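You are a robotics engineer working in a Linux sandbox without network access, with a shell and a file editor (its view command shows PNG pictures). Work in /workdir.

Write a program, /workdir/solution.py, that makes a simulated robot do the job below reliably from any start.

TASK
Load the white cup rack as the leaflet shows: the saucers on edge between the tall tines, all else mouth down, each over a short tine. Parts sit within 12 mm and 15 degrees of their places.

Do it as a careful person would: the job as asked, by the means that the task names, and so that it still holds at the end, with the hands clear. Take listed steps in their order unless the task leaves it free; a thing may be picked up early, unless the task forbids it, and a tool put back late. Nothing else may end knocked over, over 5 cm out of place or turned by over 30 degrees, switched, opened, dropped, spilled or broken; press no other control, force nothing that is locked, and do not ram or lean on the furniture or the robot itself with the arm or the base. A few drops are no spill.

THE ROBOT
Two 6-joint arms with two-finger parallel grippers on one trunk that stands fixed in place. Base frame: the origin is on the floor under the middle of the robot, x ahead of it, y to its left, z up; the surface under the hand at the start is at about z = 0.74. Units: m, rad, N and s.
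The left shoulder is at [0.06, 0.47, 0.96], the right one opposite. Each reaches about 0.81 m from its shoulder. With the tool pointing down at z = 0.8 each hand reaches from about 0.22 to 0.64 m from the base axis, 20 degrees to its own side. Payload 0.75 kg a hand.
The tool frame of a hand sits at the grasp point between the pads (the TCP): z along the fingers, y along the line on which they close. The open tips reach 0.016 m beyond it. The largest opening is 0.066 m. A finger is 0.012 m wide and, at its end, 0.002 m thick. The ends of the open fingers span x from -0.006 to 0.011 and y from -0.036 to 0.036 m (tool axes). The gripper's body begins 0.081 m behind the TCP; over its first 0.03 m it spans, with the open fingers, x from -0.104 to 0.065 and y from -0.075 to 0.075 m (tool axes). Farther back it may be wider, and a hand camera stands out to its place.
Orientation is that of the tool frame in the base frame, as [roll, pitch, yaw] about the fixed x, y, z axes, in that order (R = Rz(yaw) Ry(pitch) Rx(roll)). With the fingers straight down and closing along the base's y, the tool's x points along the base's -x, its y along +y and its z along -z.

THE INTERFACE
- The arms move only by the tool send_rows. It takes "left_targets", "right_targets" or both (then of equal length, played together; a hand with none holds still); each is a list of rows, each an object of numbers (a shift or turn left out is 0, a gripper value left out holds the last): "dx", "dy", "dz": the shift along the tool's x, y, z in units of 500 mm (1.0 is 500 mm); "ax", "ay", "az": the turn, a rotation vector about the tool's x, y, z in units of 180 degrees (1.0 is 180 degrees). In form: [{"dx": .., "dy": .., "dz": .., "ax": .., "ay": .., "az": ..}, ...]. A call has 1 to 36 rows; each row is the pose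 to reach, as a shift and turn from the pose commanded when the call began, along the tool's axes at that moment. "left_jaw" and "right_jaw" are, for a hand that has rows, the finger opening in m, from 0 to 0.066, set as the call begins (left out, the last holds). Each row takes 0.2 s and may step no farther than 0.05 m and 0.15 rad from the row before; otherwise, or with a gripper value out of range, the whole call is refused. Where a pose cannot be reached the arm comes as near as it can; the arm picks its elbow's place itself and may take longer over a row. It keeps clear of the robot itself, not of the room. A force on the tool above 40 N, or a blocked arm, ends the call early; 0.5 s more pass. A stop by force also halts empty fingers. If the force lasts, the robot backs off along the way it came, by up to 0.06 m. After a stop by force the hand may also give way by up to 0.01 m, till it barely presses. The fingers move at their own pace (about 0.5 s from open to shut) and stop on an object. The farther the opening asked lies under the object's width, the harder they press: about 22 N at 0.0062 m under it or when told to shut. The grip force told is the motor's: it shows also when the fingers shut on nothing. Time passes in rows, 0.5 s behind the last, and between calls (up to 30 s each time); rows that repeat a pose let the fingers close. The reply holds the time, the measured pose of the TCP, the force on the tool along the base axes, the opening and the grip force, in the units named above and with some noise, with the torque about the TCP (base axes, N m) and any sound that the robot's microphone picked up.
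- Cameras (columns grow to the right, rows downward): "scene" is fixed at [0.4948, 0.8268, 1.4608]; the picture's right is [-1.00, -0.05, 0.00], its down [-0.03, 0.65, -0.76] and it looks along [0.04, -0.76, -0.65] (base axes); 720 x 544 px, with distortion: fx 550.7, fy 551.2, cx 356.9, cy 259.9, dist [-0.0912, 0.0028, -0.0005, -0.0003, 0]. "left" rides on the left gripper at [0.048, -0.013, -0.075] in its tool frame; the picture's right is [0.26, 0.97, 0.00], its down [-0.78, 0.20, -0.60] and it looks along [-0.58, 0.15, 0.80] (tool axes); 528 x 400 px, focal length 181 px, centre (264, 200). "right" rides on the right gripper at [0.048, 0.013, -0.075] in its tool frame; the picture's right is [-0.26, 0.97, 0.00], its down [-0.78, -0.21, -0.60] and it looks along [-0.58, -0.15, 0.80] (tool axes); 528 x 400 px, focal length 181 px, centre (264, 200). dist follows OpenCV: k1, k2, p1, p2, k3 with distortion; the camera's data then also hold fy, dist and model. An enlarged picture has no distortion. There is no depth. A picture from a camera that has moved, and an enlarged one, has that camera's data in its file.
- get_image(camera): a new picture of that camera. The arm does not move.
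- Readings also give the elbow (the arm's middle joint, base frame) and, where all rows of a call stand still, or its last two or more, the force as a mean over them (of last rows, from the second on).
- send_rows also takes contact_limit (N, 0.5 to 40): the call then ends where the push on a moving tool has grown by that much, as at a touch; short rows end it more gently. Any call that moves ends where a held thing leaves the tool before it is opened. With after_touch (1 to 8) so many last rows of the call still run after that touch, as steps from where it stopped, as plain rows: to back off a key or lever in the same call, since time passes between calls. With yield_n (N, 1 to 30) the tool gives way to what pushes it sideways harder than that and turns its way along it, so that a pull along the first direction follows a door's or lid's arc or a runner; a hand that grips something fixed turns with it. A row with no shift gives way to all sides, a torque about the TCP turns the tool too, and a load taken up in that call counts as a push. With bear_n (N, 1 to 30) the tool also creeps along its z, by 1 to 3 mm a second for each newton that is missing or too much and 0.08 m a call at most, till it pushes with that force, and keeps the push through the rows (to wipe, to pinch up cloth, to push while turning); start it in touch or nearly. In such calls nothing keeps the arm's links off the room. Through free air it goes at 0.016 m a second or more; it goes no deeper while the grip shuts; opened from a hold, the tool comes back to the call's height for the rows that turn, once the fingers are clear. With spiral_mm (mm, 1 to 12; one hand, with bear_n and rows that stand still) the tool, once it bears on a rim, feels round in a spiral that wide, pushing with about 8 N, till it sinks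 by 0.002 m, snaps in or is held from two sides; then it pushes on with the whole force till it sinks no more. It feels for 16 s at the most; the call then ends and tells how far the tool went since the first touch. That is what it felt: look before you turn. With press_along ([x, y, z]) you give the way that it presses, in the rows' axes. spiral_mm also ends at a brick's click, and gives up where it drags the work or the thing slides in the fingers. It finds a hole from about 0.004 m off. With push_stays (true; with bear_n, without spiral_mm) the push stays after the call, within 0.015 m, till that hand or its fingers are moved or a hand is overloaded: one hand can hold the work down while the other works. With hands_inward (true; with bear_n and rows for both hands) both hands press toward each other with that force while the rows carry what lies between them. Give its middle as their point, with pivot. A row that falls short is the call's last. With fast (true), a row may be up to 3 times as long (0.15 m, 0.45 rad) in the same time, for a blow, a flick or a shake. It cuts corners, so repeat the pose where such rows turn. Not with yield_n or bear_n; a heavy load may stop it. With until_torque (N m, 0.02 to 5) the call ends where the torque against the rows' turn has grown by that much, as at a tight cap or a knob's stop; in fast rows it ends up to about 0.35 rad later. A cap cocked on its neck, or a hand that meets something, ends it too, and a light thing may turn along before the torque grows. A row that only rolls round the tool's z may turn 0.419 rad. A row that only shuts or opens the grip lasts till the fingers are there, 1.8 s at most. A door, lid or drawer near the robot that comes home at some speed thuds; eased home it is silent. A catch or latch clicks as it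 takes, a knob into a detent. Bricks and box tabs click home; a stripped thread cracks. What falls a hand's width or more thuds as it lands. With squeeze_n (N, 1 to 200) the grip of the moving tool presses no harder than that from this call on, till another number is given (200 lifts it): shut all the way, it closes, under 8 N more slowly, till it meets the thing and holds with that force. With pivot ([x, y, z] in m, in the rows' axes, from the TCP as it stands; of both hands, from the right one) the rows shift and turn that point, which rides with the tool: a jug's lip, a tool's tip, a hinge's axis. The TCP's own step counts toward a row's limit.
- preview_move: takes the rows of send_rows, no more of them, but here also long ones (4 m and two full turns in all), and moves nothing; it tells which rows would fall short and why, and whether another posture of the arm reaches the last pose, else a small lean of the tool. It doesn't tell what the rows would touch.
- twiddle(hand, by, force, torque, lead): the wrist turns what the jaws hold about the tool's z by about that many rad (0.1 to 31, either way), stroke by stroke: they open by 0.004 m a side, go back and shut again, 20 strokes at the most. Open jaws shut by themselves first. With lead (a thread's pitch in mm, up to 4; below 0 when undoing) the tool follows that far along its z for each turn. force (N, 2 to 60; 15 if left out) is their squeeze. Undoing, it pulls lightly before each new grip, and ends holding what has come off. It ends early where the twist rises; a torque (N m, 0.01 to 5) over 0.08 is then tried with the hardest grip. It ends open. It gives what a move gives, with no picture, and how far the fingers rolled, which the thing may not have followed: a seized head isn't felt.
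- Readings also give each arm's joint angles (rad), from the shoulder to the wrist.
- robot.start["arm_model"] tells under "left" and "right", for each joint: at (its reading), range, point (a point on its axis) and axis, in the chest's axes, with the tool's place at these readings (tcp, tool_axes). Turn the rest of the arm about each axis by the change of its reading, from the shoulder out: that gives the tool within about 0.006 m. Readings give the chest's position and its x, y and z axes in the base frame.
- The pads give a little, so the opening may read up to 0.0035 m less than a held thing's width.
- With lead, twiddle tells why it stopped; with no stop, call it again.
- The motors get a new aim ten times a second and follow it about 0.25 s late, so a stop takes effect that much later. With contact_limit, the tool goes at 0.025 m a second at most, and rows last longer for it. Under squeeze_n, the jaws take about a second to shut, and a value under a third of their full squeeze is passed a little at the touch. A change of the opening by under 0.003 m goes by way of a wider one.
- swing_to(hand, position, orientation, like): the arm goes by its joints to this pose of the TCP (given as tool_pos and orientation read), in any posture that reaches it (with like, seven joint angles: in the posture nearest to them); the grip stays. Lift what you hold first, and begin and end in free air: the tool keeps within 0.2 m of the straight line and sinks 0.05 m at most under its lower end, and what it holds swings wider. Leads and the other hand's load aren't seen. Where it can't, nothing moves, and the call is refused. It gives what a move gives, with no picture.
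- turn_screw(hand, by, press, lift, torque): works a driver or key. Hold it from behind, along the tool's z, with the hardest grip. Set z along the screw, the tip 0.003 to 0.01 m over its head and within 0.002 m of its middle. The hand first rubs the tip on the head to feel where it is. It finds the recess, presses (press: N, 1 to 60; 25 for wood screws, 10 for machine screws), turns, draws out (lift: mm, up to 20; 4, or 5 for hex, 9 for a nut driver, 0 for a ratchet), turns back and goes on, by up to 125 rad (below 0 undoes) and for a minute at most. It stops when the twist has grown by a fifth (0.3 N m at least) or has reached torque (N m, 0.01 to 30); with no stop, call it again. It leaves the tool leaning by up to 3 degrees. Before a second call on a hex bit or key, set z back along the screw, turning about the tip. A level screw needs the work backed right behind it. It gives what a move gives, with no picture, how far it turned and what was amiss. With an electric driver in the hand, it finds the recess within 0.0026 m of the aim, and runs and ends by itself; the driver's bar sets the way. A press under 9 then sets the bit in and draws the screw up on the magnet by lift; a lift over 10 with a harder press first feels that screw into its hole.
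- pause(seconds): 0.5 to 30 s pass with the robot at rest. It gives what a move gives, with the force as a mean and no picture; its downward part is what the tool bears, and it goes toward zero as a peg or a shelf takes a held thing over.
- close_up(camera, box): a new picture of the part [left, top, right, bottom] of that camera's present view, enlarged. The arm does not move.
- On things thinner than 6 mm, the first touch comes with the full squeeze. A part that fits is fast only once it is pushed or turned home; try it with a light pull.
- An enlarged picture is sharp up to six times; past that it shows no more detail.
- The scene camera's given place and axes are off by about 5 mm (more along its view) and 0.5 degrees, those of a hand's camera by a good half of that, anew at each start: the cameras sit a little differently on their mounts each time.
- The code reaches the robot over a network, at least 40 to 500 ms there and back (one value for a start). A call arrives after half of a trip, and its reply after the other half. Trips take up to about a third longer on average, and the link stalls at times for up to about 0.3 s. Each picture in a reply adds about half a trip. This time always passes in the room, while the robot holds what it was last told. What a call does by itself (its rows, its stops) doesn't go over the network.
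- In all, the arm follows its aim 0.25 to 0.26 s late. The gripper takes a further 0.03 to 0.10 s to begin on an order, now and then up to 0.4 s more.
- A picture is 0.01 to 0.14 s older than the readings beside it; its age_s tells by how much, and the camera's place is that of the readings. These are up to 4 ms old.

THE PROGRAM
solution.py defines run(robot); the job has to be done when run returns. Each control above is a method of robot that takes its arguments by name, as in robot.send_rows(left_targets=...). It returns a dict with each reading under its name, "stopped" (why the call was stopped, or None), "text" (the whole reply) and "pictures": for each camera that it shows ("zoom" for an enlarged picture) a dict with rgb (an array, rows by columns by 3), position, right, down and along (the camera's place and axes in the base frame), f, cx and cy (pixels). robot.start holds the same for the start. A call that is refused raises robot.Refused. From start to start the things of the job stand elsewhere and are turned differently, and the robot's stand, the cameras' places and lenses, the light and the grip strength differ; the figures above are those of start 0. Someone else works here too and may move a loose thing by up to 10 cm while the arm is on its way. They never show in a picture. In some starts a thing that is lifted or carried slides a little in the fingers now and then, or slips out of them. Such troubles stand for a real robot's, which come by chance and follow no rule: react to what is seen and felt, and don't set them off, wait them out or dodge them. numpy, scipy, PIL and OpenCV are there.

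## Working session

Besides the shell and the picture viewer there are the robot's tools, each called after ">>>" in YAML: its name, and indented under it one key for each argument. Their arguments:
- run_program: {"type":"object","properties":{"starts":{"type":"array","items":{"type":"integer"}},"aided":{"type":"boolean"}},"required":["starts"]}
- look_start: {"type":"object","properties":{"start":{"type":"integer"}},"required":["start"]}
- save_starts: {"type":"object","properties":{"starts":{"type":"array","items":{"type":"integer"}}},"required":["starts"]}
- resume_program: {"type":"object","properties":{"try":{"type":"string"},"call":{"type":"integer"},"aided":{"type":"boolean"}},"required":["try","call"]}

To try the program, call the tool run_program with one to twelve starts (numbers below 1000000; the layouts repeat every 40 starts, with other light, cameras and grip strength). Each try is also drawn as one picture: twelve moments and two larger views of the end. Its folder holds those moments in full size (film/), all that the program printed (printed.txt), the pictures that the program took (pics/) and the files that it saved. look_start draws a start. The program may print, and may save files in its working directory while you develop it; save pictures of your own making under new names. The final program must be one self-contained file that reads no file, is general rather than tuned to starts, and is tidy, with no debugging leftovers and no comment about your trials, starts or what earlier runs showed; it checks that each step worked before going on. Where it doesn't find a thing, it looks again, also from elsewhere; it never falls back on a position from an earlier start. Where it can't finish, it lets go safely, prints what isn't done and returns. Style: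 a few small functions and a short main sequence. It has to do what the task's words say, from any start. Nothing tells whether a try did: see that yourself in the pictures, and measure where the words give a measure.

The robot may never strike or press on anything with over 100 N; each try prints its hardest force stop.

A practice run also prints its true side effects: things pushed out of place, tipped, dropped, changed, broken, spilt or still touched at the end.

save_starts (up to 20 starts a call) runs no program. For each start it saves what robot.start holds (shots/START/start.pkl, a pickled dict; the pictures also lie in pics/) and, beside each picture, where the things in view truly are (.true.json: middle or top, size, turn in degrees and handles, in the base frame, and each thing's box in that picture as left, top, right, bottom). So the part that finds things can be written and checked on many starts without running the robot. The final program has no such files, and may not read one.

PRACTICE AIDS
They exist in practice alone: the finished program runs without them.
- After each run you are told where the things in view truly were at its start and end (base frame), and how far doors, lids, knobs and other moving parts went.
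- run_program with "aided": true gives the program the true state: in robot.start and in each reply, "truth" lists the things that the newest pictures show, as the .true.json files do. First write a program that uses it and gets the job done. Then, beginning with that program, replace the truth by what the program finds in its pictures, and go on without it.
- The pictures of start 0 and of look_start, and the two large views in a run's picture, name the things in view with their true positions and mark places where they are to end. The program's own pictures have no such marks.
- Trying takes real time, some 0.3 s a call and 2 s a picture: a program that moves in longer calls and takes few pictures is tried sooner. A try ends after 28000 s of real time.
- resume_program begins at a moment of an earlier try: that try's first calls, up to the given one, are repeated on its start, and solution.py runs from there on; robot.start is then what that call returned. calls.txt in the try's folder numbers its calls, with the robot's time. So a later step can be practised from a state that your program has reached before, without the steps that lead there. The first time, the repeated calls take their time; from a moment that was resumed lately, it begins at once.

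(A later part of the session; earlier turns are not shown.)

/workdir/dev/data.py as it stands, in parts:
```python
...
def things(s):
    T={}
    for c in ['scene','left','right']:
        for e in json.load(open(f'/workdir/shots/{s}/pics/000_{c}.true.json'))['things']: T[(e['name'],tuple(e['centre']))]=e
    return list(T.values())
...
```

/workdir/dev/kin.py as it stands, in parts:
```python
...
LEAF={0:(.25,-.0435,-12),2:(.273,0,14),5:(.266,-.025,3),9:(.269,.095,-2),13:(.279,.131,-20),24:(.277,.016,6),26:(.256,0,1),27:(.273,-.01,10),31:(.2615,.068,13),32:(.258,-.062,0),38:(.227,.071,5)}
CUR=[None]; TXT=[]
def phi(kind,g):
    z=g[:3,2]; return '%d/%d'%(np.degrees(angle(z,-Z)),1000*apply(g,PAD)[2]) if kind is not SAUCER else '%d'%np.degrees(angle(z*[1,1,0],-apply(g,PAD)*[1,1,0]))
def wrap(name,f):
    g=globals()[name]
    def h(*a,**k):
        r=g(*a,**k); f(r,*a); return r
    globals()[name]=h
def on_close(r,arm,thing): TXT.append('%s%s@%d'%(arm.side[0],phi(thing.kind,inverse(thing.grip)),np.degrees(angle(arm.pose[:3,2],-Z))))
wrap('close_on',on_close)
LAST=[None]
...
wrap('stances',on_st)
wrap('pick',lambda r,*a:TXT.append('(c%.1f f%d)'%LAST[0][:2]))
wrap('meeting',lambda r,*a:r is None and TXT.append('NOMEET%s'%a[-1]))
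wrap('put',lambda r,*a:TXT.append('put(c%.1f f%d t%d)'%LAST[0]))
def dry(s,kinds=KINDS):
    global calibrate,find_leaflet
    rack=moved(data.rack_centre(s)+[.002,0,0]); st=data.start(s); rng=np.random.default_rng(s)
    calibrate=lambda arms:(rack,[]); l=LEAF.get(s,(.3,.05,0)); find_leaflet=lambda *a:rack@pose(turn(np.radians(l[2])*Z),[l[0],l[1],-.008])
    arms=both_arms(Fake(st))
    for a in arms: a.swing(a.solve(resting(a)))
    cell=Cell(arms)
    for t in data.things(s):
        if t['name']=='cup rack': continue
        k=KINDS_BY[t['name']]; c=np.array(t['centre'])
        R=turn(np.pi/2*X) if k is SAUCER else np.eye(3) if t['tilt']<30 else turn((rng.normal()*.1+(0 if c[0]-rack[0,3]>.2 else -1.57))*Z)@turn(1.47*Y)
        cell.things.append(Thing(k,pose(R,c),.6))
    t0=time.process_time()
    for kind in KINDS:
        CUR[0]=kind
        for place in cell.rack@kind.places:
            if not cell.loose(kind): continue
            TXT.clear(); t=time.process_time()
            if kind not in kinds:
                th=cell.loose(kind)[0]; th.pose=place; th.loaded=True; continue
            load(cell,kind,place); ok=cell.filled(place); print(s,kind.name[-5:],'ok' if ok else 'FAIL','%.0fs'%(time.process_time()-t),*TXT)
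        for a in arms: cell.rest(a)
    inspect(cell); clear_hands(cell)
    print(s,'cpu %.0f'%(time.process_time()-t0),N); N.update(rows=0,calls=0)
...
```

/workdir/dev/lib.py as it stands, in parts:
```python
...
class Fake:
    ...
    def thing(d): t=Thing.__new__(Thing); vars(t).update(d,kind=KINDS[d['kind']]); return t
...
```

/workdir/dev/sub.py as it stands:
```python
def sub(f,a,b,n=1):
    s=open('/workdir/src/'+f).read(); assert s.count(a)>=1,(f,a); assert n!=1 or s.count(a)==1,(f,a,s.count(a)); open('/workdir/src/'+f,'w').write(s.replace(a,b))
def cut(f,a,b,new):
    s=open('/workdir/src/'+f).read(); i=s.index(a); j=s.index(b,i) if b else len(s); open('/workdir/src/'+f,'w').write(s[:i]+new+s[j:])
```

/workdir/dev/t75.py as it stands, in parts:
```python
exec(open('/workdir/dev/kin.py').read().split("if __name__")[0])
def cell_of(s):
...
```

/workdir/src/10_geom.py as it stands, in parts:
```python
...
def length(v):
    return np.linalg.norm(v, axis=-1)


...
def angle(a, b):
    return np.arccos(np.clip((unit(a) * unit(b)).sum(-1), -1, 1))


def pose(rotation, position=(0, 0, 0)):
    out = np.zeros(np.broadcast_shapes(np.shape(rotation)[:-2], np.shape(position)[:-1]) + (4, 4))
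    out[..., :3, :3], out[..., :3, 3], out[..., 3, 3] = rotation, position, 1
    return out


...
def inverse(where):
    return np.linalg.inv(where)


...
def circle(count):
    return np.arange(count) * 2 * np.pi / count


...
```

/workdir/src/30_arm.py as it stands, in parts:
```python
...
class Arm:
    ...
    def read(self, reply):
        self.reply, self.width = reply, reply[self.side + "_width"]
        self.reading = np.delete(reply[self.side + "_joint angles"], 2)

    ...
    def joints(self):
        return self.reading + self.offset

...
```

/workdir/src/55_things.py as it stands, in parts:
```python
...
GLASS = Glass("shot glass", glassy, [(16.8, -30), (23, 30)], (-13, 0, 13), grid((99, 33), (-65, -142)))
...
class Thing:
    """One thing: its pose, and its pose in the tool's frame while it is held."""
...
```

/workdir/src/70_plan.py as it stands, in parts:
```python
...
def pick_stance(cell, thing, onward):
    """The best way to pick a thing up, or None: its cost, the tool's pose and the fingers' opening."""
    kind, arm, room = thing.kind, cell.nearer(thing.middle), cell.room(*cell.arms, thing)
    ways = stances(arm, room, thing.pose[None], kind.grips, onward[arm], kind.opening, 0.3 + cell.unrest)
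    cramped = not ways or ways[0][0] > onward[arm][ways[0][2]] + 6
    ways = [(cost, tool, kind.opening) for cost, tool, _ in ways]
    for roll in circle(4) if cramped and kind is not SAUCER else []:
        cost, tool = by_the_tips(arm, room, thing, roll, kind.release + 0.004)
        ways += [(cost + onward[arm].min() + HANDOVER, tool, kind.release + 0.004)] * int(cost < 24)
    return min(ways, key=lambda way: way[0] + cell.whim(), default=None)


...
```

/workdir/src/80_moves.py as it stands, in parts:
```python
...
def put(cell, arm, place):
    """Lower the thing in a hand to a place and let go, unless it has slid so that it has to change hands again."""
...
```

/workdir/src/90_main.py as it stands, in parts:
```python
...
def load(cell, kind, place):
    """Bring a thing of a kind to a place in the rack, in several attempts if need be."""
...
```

```bash
cd /workdir && export OMP_NUM_THREADS=1 OPENBLAS_NUM_THREADS=1; python3 - <<'E'
exec(open('dev/sub.py').read())
sub('70_plan.py','for roll in circle(4) if','for roll in circle(2) if')
sub('70_plan.py','int(cost < 24)','int(cost < 16)')
s=open('dev/kin.py').read()
s=s.replace("        cell.things.append(Thing(k,pose(R,c),.6))\n","        P=pose(R,c)\n        if s in FARS and k is GLASS and length((rack@FARS[s])[:3,3]-c)<.02: P=rack@FARS[s]\n        cell.things.append(Thing(k,P,.6))\n")
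s=s.replace("CUR=[None]; TXT=[]","CUR=[None]; TXT=[]; FARS=pickle.load(open('/workdir/dev/far.pkl','rb'))")
s=s.replace("wrap('pick',lambda r,*a:TXT.append('(c%.1f f%d)'%LAST[0][:2]))","PICK=[None]\nwrap('pick_stance',lambda r,*a:PICK.__setitem__(0,r))\nwrap('pick',lambda r,*a:TXT.append('(c%.1f w%d)'%(PICK[0][0],1000*PICK[0][2])))")
s=s.replace("def on_close(r,arm,thing): TXT.append('%s%s@%d'%(arm.side[0],phi(thing.kind,inverse(thing.grip)),np.degrees(angle(arm.pose[:3,2],-Z))))","def on_close(r,arm,thing): TXT.append('%s%s@%d e%.2f'%(arm.side[0],phi(thing.kind,inverse(thing.grip)),np.degrees(angle(arm.pose[:3,2],-Z)),arm.joints[2]))")
s=s.replace("wrap('put',lambda r,*a:TXT.append('put(c%.1f f%d t%d)'%LAST[0]))","wrap('put',lambda r,*a:TXT.append('put(c%.1f f%d t%d e%.2f)'%(*LAST[0],a[1].joints[2])))")
open('dev/kin.py','w').write(s)
E
(timeout 570 python3 dev/kin.py 24 1 > /tmp/k1.txt 2>&1 &  timeout 570 python3 dev/kin.py 26 34 > /tmp/k2.txt 2>&1; wait); cat /tmp/k1.txt /tmp/k2.txt | cut -c1-190
```

```text
24 aucer ok 2s l0@19 e0.91 (c7.2 w22) r30@73 e1.28 put(c4.6 f11 t61 e0.92)
24 aucer ok 1s l30@32 e0.89 (c6.0 w22) put(c5.3 f10 t61 e0.81)
24 aucer ok 1s l30@32 e1.06 (c2.6 w22) put(c1.8 f10 t61 e0.97)
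24 aucer ok 1s l30@32 e1.17 (c1.5 w22) put(c0.8 f14 t46 e0.88)
24 o cup ok 8s l0/2@0 e1.72 (c3.7 w66) r135/-9@66 e1.11 put(c1.4 f13 t45 e0.98)
24 o cup ok 13s l0/1@0 e1.36 (c5.0 w66) r165/2@75 e1.20 l0/1@74 e1.31 r89/1@35 e1.18 l165/-9@79 e1.49 put(c0.2 f12 t15 e1.08)
24 o cup ok 8s l0/1@0 e1.68 (c4.9 w66) r90/1@52 e0.93 l164/-9@46 e1.36 put(c0.2 f21 t15 e0.94)
24 o cup ok 12s l0/1@0 e1.20 (c6.1 w66) r89/-10@24 e1.01 l180/-10@69 e1.57 put(c2.1 f7 t0 e1.06)
24 glass ok 9s r0/13@0 e1.55 (c9.6 w66) l89/12@45 e1.08 r119/-12@93 e1.77 put(c3.3 f17 t60 e1.04)
24 glass ok 4s r14/12@14 e1.10 (c12.3 w66) l105/12@58 e0.93 r135/-12@74 e1.36 put(c4.4 f6 t44 e0.94)
24 glass ok 8s r59/-13@59 e1.32 (c9.0 w66) l180/-12@75 e1.31 r89/0@35 e1.25 l0/13@52 e0.96 r135/0@64 e1.34 put(c0.8 f19 t44 e1.15)
24 g cup ok 9s r0/0@0 e1.73 (c5.5 w66) l135/-7@64 e1.10 put(c3.2 f9 t45 e0.91)
24 g cup ok 10s r0/10@0 e1.89 (c6.4 w66) l90/0@24 e0.99 r165/-8@79 e1.48 put(c0.2 f15 t15 e1.02)
24 g cup ok 10s r0/10@0 e1.49 (c6.3 w66) l90/-8@24 e1.05 r180/-7@69 e1.57 put(c0.9 f16 t0 e0.61)
24 g cup ok 13s r0/10@0 e1.27 (c8.2 w66) l89/0@44 e1.12 r180/-7@69 e1.61 put(c2.8 f6 t0 e1.08)
24 cpu 110 {'rows': 6275, 'calls': 476}
1 aucer ok 3s l30@18 e1.71 (c1.5 w22) put(c0.8 f18 t46 e0.76)
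1 aucer ok 3s l15@19 e1.68 (c0.7 w22) put(c0.4 f14 t32 e0.76)
1 aucer ok 3s l0@12 e1.30 (c0.5 w22) put(c0.4 f14 t19 e0.67)
1 aucer ok 2s l0@12 e1.17 (c0.3 w22) put(c0.2 f14 t19 e1.00)
1 o cup ok 14s l0/1@0 e2.07 (c2.3 w66) r165/1@99 e1.58 put(c0.3 f13 t15 e0.77)
1 o cup ok 15s l0/2@0 e1.92 (c4.9 w66) r90/2@44 e1.27 l165/-9@59 e1.60 put(c0.2 f12 t15 e1.76)
1 o cup ok 11s l0/1@0 e2.41 (c2.2 w66) r165/1@99 e1.77 put(c0.3 f13 t14 e0.87)
1 o cup ok 12s l0/2@0 e2.24 (c6.1 w66) r90/1@44 e1.52 l165/-10@59 e1.60 put(c1.3 f9 t15 e1.74)
1 glass ok 4s r119/0@35 e1.70 (c2.2 w66) put(c1.5 f12 t60 e1.68)
1 glass ok 10s r0/12@0 e1.07 (c5.0 w66) l90/0@19 e1.31 r180/-12@69 e1.82 put(c0.1 f12 t0 e0.67)
1 glass ok 11s r0/0@0 e1.01 (c3.4 w66) l135/-13@66 e2.11 put(c1.1 f11 t45 e1.03)
1 glass ok 13s r29/12@29 e0.94 (c6.9 w66) l89/-13@20 e1.14 r180/-13@52 e1.75 put(c0.0 f15 t0 e1.16)
1 g cup ok 10s r0/0@0 e1.97 (c2.3 w66) l150/1@83 e1.77 put(c0.3 f13 t29 e1.23)
1 g cup ok 8s r0/10@0 e2.12 (c6.2 w66) l135/-7@76 e2.02 put(c5.4 f5 t45 e1.11)
1 g cup ok 9s r0/1@0 e2.21 (c2.5 w66) l165/-7@75 e1.71 put(c0.2 f12 t15 e0.86)
1 g cup ok 12s r0/10@0 e2.38 (c6.7 w66) l89/0@24 e1.22 r165/-8@60 e1.62 put(c0.4 f10 t15 e1.40)
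1 cpu 141 {'rows': 5168, 'calls': 410}
26 aucer ok 2s l15@19 e1.80 (c0.7 w22) put(c0.4 f17 t32 e0.81)
26 aucer ok 2s l0@12 e1.48 (c0.3 w22) put(c0.2 f14 t19 e0.71)
26 aucer ok 2s l0@12 e1.41 (c0.3 w22) put(c0.2 f14 t19 e1.02)
26 aucer ok 1s l0@12 e1.31 (c0.3 w22) put(c0.2 f14 t19 e1.24)
26 o cup ok 13s l0/2@0 e2.01 (c2.4 w66) r149/1@80 e1.48 put(c0.4 f13 t30 e0.97)
26 o cup ok 13s l0/2@0 e2.10 (c4.9 w66) r90/1@44 e1.32 l180/-10@69 e2.02 put(c0.4 f10 t0 e1.63)
26 o cup ok 11s l0/2@0 e2.41 (c3.4 w66) r149/-9@80 e1.52 put(c1.1 f10 t30 e0.84)
26 o cup ok 12s l0/2@0 e2.45 (c6.1 w66) r89/-10@46 e1.09 l180/-10@69 e1.23 put(c2.0 f7 t0 e1.85)
26 glass ok 49s r103/-6@48 e0.69 (c10.1 w54) l45/13@58 e1.67 r149/0@74 e1.59 put(c0.3 f13 t30 e1.10)
26 glass ok 11s r30/13@30 e0.87 (c8.2 w66) l90/0@52 e1.69 r165/-12@79 e1.40 put(c0.1 f12 t15 e1.00)
26 glass ok 9s r45/12@45 e0.90 (c4.5 w66) l149/0@58 e1.72 put(c0.5 f15 t30 e0.91)
26 g cup ok 18s r0/0@0 e2.12 (c2.1 w66) l165/1@75 e1.81 put(c0.1 f13 t15 e1.12)
26 g cup ok 13s r0/1@0 e2.34 (c2.4 w66) l149/1@64 e1.85 put(c0.4 f11 t30 e1.05)
26 g cup ok 13s r0/1@0 e2.06 (c2.1 w66) l180/0@90 e2.07 put(c0.1 f15 t0 e0.91)
26 g cup ok 9s r0/1@0 e1.86 (c6.0 w66) l165/-8@77 e1.78 put(c3.7 f6 t15 e0.70)
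26 cpu 178 {'rows': 4775, 'calls': 386}
34 aucer ok 3s l0@19 e1.36 (c2.4 w22) r0@43 e1.57 put(c0.2 f16 t19 e0.91)
34 aucer ok 3s l0@19 e1.23 (c2.7 w22) r15@55 e1.78 put(c0.4 f14 t32 e1.06)
34 aucer ok 3s l0@19 e1.05 (c3.4 w22) r30@41 e1.79 put(c0.8 f14 t46 e1.08)
34 aucer ok 2s l30@32 e1.13 (c1.6 w22) put(c0.8 f14 t46 e0.80)
34 o cup ok 13s l0/2@0 e1.81 (c2.1 w66) r165/2@75 e1.93 put(c0.1 f13 t14 e1.22)
34 o cup ok 8s l0/1@0 e1.99 (c2.9 w66) r149/-9@79 e1.79 put(c0.6 f10 t30 e1.17)
34 o cup ok 8s l0/1@0 e1.71 (c2.1 w66) r165/2@96 e1.74 put(c0.3 f13 t15 e1.36)
34 o cup ok 8s l0/2@0 e1.45 (c3.5 w66) r165/-10@74 e1.66 put(c1.2 f9 t15 e0.94)
34 glass ok 8s r0/13@0 e1.66 (c6.0 w66) l90/0@44 e0.83 r165/-13@59 e1.72 put(c0.1 f14 t15 e1.00)
34 glass ok 11s r0/13@0 e2.05 (c5.0 w66) l89/-13@46 e0.92 r180/-13@69 e1.53 put(c0.0 f12 t0 e0.74)
34 glass ok 17s r0/12@0 e1.08 (c5.0 w66) l90/0@52 e0.99 r180/-12@69 e2.22 put(c0.0 f17 t0 e0.95)
34 glass ok 18s r30/12@30 e0.79 (c7.4 w66) l89/-13@52 e0.94 r180/-13@69 e1.53 put(c0.0 f12 t0 e1.24)
34 g cup ok 18s r0/10@0 e2.37 (c5.4 w66) l90/0@44 e0.81 r180/-8@69 e1.54 put(c0.0 f17 t0 e1.35)
34 g cup ok 12s r0/10@0 e2.25 (c6.3 w66) l89/-7@46 e0.88 r180/-7@69 e1.53 put(c0.9 f9 t0 e1.58)
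34 g cup ok 11s r0/10@0 e1.93 (c5.4 w66) l90/0@44 e0.81 r180/-8@69 e1.54 put(c0.0 f17 t0 e1.62)
34 g cup ok 9s r0/9@0 e2.04 (c6.7 w66) l90/10@44 e0.74 r165/-7@59 e1.75 put(c0.5 f10 t14 e1.57)
34 cpu 152 {'rows': 5884, 'calls': 472}
```

```bash
cd /workdir; ls; ls src dev; wc -l src/*.py; cat dev/mk.sh; cat dev/full.py; cat dev/rec.py
```

```text
__pycache__
bak
dev
layouts.txt
pics
runs
shots
solution.py
src
start0
dev:
P.pkl
base.py
data.py
e1.py
e10.py
e11.py
e12.py
e2.py
e3.py
e4.py
e5.py
e6.py
e7.py
e8.py
e9.py
far.pkl
full.py
kin.py
lib.py
mk.sh
mont.py
plot.py
poses.pkl
poses2.pkl
poses3.pkl
rackfit.py
rec.py
show.py
slides.py
src_v1
stats.py
sub.py
sumr.py
t1.py
t10.py
t11.py
t12.py
t13.py
t14.py
t15.py
t16.py
t17.py
t18.py
t19.py
t2.py
t20.py
t21.py
t22.py
t23.py
t24.py
t25.py
t26.py
t27.py
t28.py
t3.py
t30.py
t31.py
t32.py
t33.py
t34.py
t35.py
t36.py
t37.py
t38.py
t4.py
t40.py
t41.py
t42.py
t43.py
t44.py
t45.py
t46.py
t47.py
t48.py
t49.py
t5.py
t50.py
t51.py
t52.py
t53.py
t54.py
t55.py
t56.py
t57.py
t58.py
t59.py
t6.py
t60.py
t61.py
t62.py
t7.py
t70.py
t71.py
t72.py
t73.py
t74.py
t75.py
t76.py
t77.py
t8.py
t9.py

src:
10_geom.py
20_view.py
25_hand.py
30_arm.py
40_rack.py
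50_calib.py
52_outline.py
55_things.py
58_fit.py
60_cell.py
70_plan.py
80_moves.py
90_main.py
  136 src/10_geom.py
   55 src/20_view.py
   30 src/25_hand.py
  186 src/30_arm.py
  103 src/40_rack.py
   96 src/50_calib.py
   82 src/52_outline.py
  148 src/55_things.py
   80 src/58_fit.py
  145 src/60_cell.py
  149 src/70_plan.py
  146 src/80_moves.py
  124 src/90_main.py
 1480 total
#!/bin/bash
# usage: mk.sh experiment.py  -> solution.py = src modules + recorder + experiment
cd /workdir; cat src/[1-9]*.py dev/rec.py "$@" > solution.py; python3 -m py_compile solution.py && wc -l solution.py
run = recorded(run)

# ---- development recorder
import builtins, io, pickle, time, traceback, resource
T0 = time.time()
np.set_printoptions(precision=4, suppress=True, linewidth=200)
OUT = io.StringIO(); LOG = []; KEEP = dict(snap={}, fits=[]); R = [None]
def print(*a): builtins.print('%4d' % (R[0].n if R[0] else 0), *a, file=OUT)
def diff(A, B): return np.r_[(B[:3, 3] - A[:3, 3]) * 1000, np.degrees(turn_of(B[:3, :3] @ A[:3, :3].T))].round(1)
class Rec:
    def __init__(s, robot): s.r, s.start, s.Refused, s.n, s.truth, s.t = robot, robot.start, robot.Refused, 0, robot.start.get('truth'), 0; R[0] = s
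    def __getattr__(s, name):
        def call(**kw):
            out = getattr(s.r, name)(**kw); s.n += 1
            s.truth = out.get('truth'); s.t = out.get('t', s.t)
            snd = [l for l in out['text'].split('\n') if any(w in l.lower() for w in ('sound', 'thud', 'heard', 'left the', 'slip'))]
            if snd: print('   TEXT', str(snd)[:200])
            LOG.append((name, {k: v for k, v in kw.items() if 'targets' not in k}, {k: v for k, v in out.items() if k != 'pictures'})); return out
        return call
def recorded(main):
    def run(robot):
        try: main(Rec(robot))
        except Exception: print(traceback.format_exc())
        print('end t %.0f cpu %.0f rss %.0f wall %.0f' % (R[0].t, time.process_time(), resource.getrusage(0).ru_maxrss / 1024, time.time() - T0))
        open('out.txt', 'w').write(OUT.getvalue())
        pickle.dump(dict(log=LOG, start=robot.start, keep=KEEP), open('log.pkl', 'wb'))
    return run
def mm(v): return (np.asarray(v) * 1000).round(1)
def deg(a): return int(round(np.degrees(a)))
def truth_near(kind, point):
    c = [t for t in R[0].truth or [] if t['name'].endswith(kind.name)]
    if not c or 'fix' not in KEEP: return None
    t = min(c, key=lambda t: length(apply(KEEP['fix'], t['centre']) - point))
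    return dict(t, at=apply(KEEP['fix'], t['centre']))
def vs_truth(kind, P, tool=None):
    t = truth_near(kind, P[:3, 3])
    if t is None: return 'no truth'
    d = t['at'] - P[:3, 3]
    return 'true-est %s%s tilt true %d est %d yaw %d' % (mm(d if tool is None else d @ tool[:3, :3]), '' if tool is None else '(tool)', t['tilt'], deg(angle(P[:3, 2], Z)), t['yaw'])
def grip_text(thing):
    g = inverse(thing.grip); p = apply(g, PAD)
    if thing.kind is SAUCER: return 'r%.0f z%.1f slant %d lean %d' % (1000 * length(p[:2]), 1000 * p[2], deg(angle(g[:3, 2] * [1, 1, 0], -p * [1, 1, 0])), deg(np.arcsin(g[2, 2])))
    return 'phi %d h %.0f off %.1f' % (deg(angle(g[:3, 2], -Z)), 1000 * p[2], 1000 * length(p[:2]))
def wrap(owner, name, before=None, after=None):
    f = owner[name] if isinstance(owner, dict) else getattr(owner, name)
    def g(*a, **k):
        memo = None
        try: memo = before(*a, **k) if before else None
        except Exception: print('RECBUG', traceback.format_exc()[-300:])
        r = f(*a, **k)
        try: after and after(r, memo, *a)
        except Exception: print('RECBUG', traceback.format_exc()[-300:])
        return r
    owner.__setitem__(name, g) if isinstance(owner, dict) else setattr(owner, name, g)
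G = globals()
def snapshot(cell):
    KEEP['snap'][R[0].n] = dict(arms=[{k: np.copy(getattr(a, k)) for k in ('offset', 'mount', 'told_mount', 'aim', 'way', 'trim', 'wish', 'astray')} for a in cell.arms],
        cell={k: v for k, v in vars(cell).items() if k not in ('arms', 'things')}, fix=KEEP.get('fix'),
        things=[dict(vars(t), kind=KINDS.index(t.kind)) for t in cell.things], loads=[a.load and dict(vars(a.load), kind=KINDS.index(a.load.kind)) for a in cell.arms])
def restore(robot, run, n):
    D = pickle.load(open('/workdir/runs/%s/log.pkl' % run, 'rb')); now = robot.start; S = D['keep']['snap'][n]
    robot.start = D['start']; cell = Cell.__new__(Cell); cell.arms = both_arms(robot); robot.n = n
    def thing(d): t = Thing.__new__(Thing); vars(t).update(d, kind=KINDS[d['kind']]); return t
    for a, d, l in zip(cell.arms, S['arms'], S['loads']): vars(a).update(d); a.read(now); a.load = l and thing(l)
    vars(cell).update(S['cell']); cell.things = [thing(d) for d in S['things']]; KEEP['fix'] = S['fix']; CELL[0] = cell; KEEP.update(rack=cell.rack, cal=D['keep']['cal'])
    return cell
def after_cell(r, m, cell, arms):
    sau = [t['centre'] for t in R[0].start.get('truth') or [] if 'saucer' in t['name']]
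    KEEP.update(rack=cell.rack, cal={a.side: (a.offset, a.mount, a.told_mount) for a in arms})
    if sau:
        KEEP['fix'] = cell.rack @ inverse(pose(np.eye(3), [sau[0][0] - .090, max(t[1] for t in sau) - .399, MAT]))
    print('rack', mm(cell.rack[:3, 3]), 'leaflet', mm(apply(inverse(cell.rack), cell.leaflet[:3, 3])), 't %.0f' % R[0].t); snapshot(cell)
wrap(Cell, '__init__', after=after_cell)
wrap(View, '__init__', after=lambda r, m, v, p: setattr(v, 'n', R[0].n))
def keep_fit(tag, views, kind, *poses):
    KEEP['fits'].append((R[0].n, tag, KINDS.index(kind) if kind in KINDS else -1, [(v.n, v.pose, v.focal, v.centre, np.packbits(v.hidden)) for v in views], poses))
def after_scan(r, m, cell, spots, radius, kinds):
    print('scan', *['%s %s %.2f t%d;' % (t.kind.name[-5:], mm(apply(inverse(cell.rack), t.middle)).round(), t.seen, deg(angle(t.pose[:3, 2], Z))) for t in cell.loose(kinds[0])])
    keep_fit('scan', r, kinds[0], *[t.pose for t in cell.loose(kinds[0])])
wrap(Cell, 'scan', after=after_scan)
def before_load(cell, kind, place): snapshot(cell); print('==== load', kind.name, mm(apply(inverse(cell.rack), place[:3, 3])), 't %.0f' % R[0].t)
wrap(G, 'load', before_load)
wrap(G, 'close_on', lambda arm, thing: print('  before closing', arm.side, vs_truth(thing.kind, thing.pose, arm.pose)),
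     lambda r, m, arm, thing: print('  closed', arm.side, 'w %.1f' % (1000 * arm.width), grip_text(thing), 'tool tilt', deg(angle(arm.pose[:3, 2], -Z)), vs_truth(thing.kind, arm.pose @ thing.grip, arm.pose)))
def after_check(views, guess, cell, arm):
    t = arm.load; d = diff(inverse(arm.pose) @ guess, t.grip)
    print('  check', arm.side, 'w %.1f' % (1000 * arm.width), 'moved', d, grip_text(t), 'fit %.2f' % fitness(views, t.kind, t.pose)[0], vs_truth(t.kind, t.pose, arm.pose))
    keep_fit('check', views, t.kind, guess, t.pose)
wrap(G, 'check_grip', lambda cell, arm: arm.pose @ arm.load.grip, after_check)
wrap(G, 'hand_over', lambda cell, *a: (snapshot(cell), print(' handover')))
wrap(G, 'put', lambda cell, *a: (snapshot(cell), print(' put')))
def after_refine(r, m, views, kind, guesses, *a):
    if sys._getframe(2).f_code.co_name == 'pick':
        print('  refined', diff(guesses, r), 'fit %.2f' % fitness(views, kind, r)[0], vs_truth(kind, r)); keep_fit(sys._getframe(2).f_code.co_name, views, kind, guesses, r)
import sys
def after_verify(r, m, views, t, place):
    print('  verified' if t.loaded else '  NOT THERE', t.kind.name[-5:], diff(place, t.pose), 'fit %.2f' % t.seen, vs_truth(t.kind, t.pose)); keep_fit('verify', views, t.kind, place, t.pose)
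wrap(G, 'verify', after=after_verify)
wrap(G, 'inspect', lambda cell: (snapshot(cell), print('==== inspect t %.0f' % R[0].t)))
wrap(G, 'let_go', lambda cell, arm: print('  letting go', vs_truth(arm.load.kind, arm.pose @ arm.load.grip)))
wrap(G, 'refine', after=after_refine)
def after_settle(r, first, arm, tool, *a):
    KEEP.setdefault('settle', []).append((R[0].n - first[0], first[1], diff(tool, arm.pose), arm.joints, arm.way))
    if length(diff(tool, arm.pose)[:3]) > 4.5: print('    approach missed', first[1][:3], diff(tool, arm.pose), 'force', arm.reply[arm.side + '_force'], 'q2 %.2f' % arm.joints[2])
wrap(Arm, 'settle', lambda arm, tool, *a: (R[0].n, diff(tool, arm.pose)), after_settle)
KNOWN = []; CELL = [None]
def watch(out):
    cell = CELL[0]
    for t in out.get('truth') or []:
        p = np.array(t['centre'])
        if any(n == t['name'] and length(p - q) < 0.004 for n, q in KNOWN): continue
        if cell and any(a.load and length(a.pose[:3, 3] - p) < 0.08 or length(np.array(out.get(a.side + '_tool_pos', [9, 9, 9])) - p) < 0.08 and a.load for a in cell.arms): continue
        KNOWN.append((t['name'], p))
        if cell and 'fix' in KEEP:
            q = apply(KEEP['fix'], p)
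            if min(length(apply(cell.rack, np.array(k.places)[:, :3, 3]) - q).min() for k in KINDS) > 0.008:
                print('   MOVED', t['name'], mm(apply(inverse(cell.rack), q)).round(), 'tilt', t['tilt'], 'tools at', [int(1000 * length(a.pose[:3, 3] - q)) for a in cell.arms])
wrap(Arm, 'read', after=lambda r, m, arm, reply: watch(reply))
wrap(G, 'survey', lambda cell, *a: CELL.__setitem__(0, cell))
```

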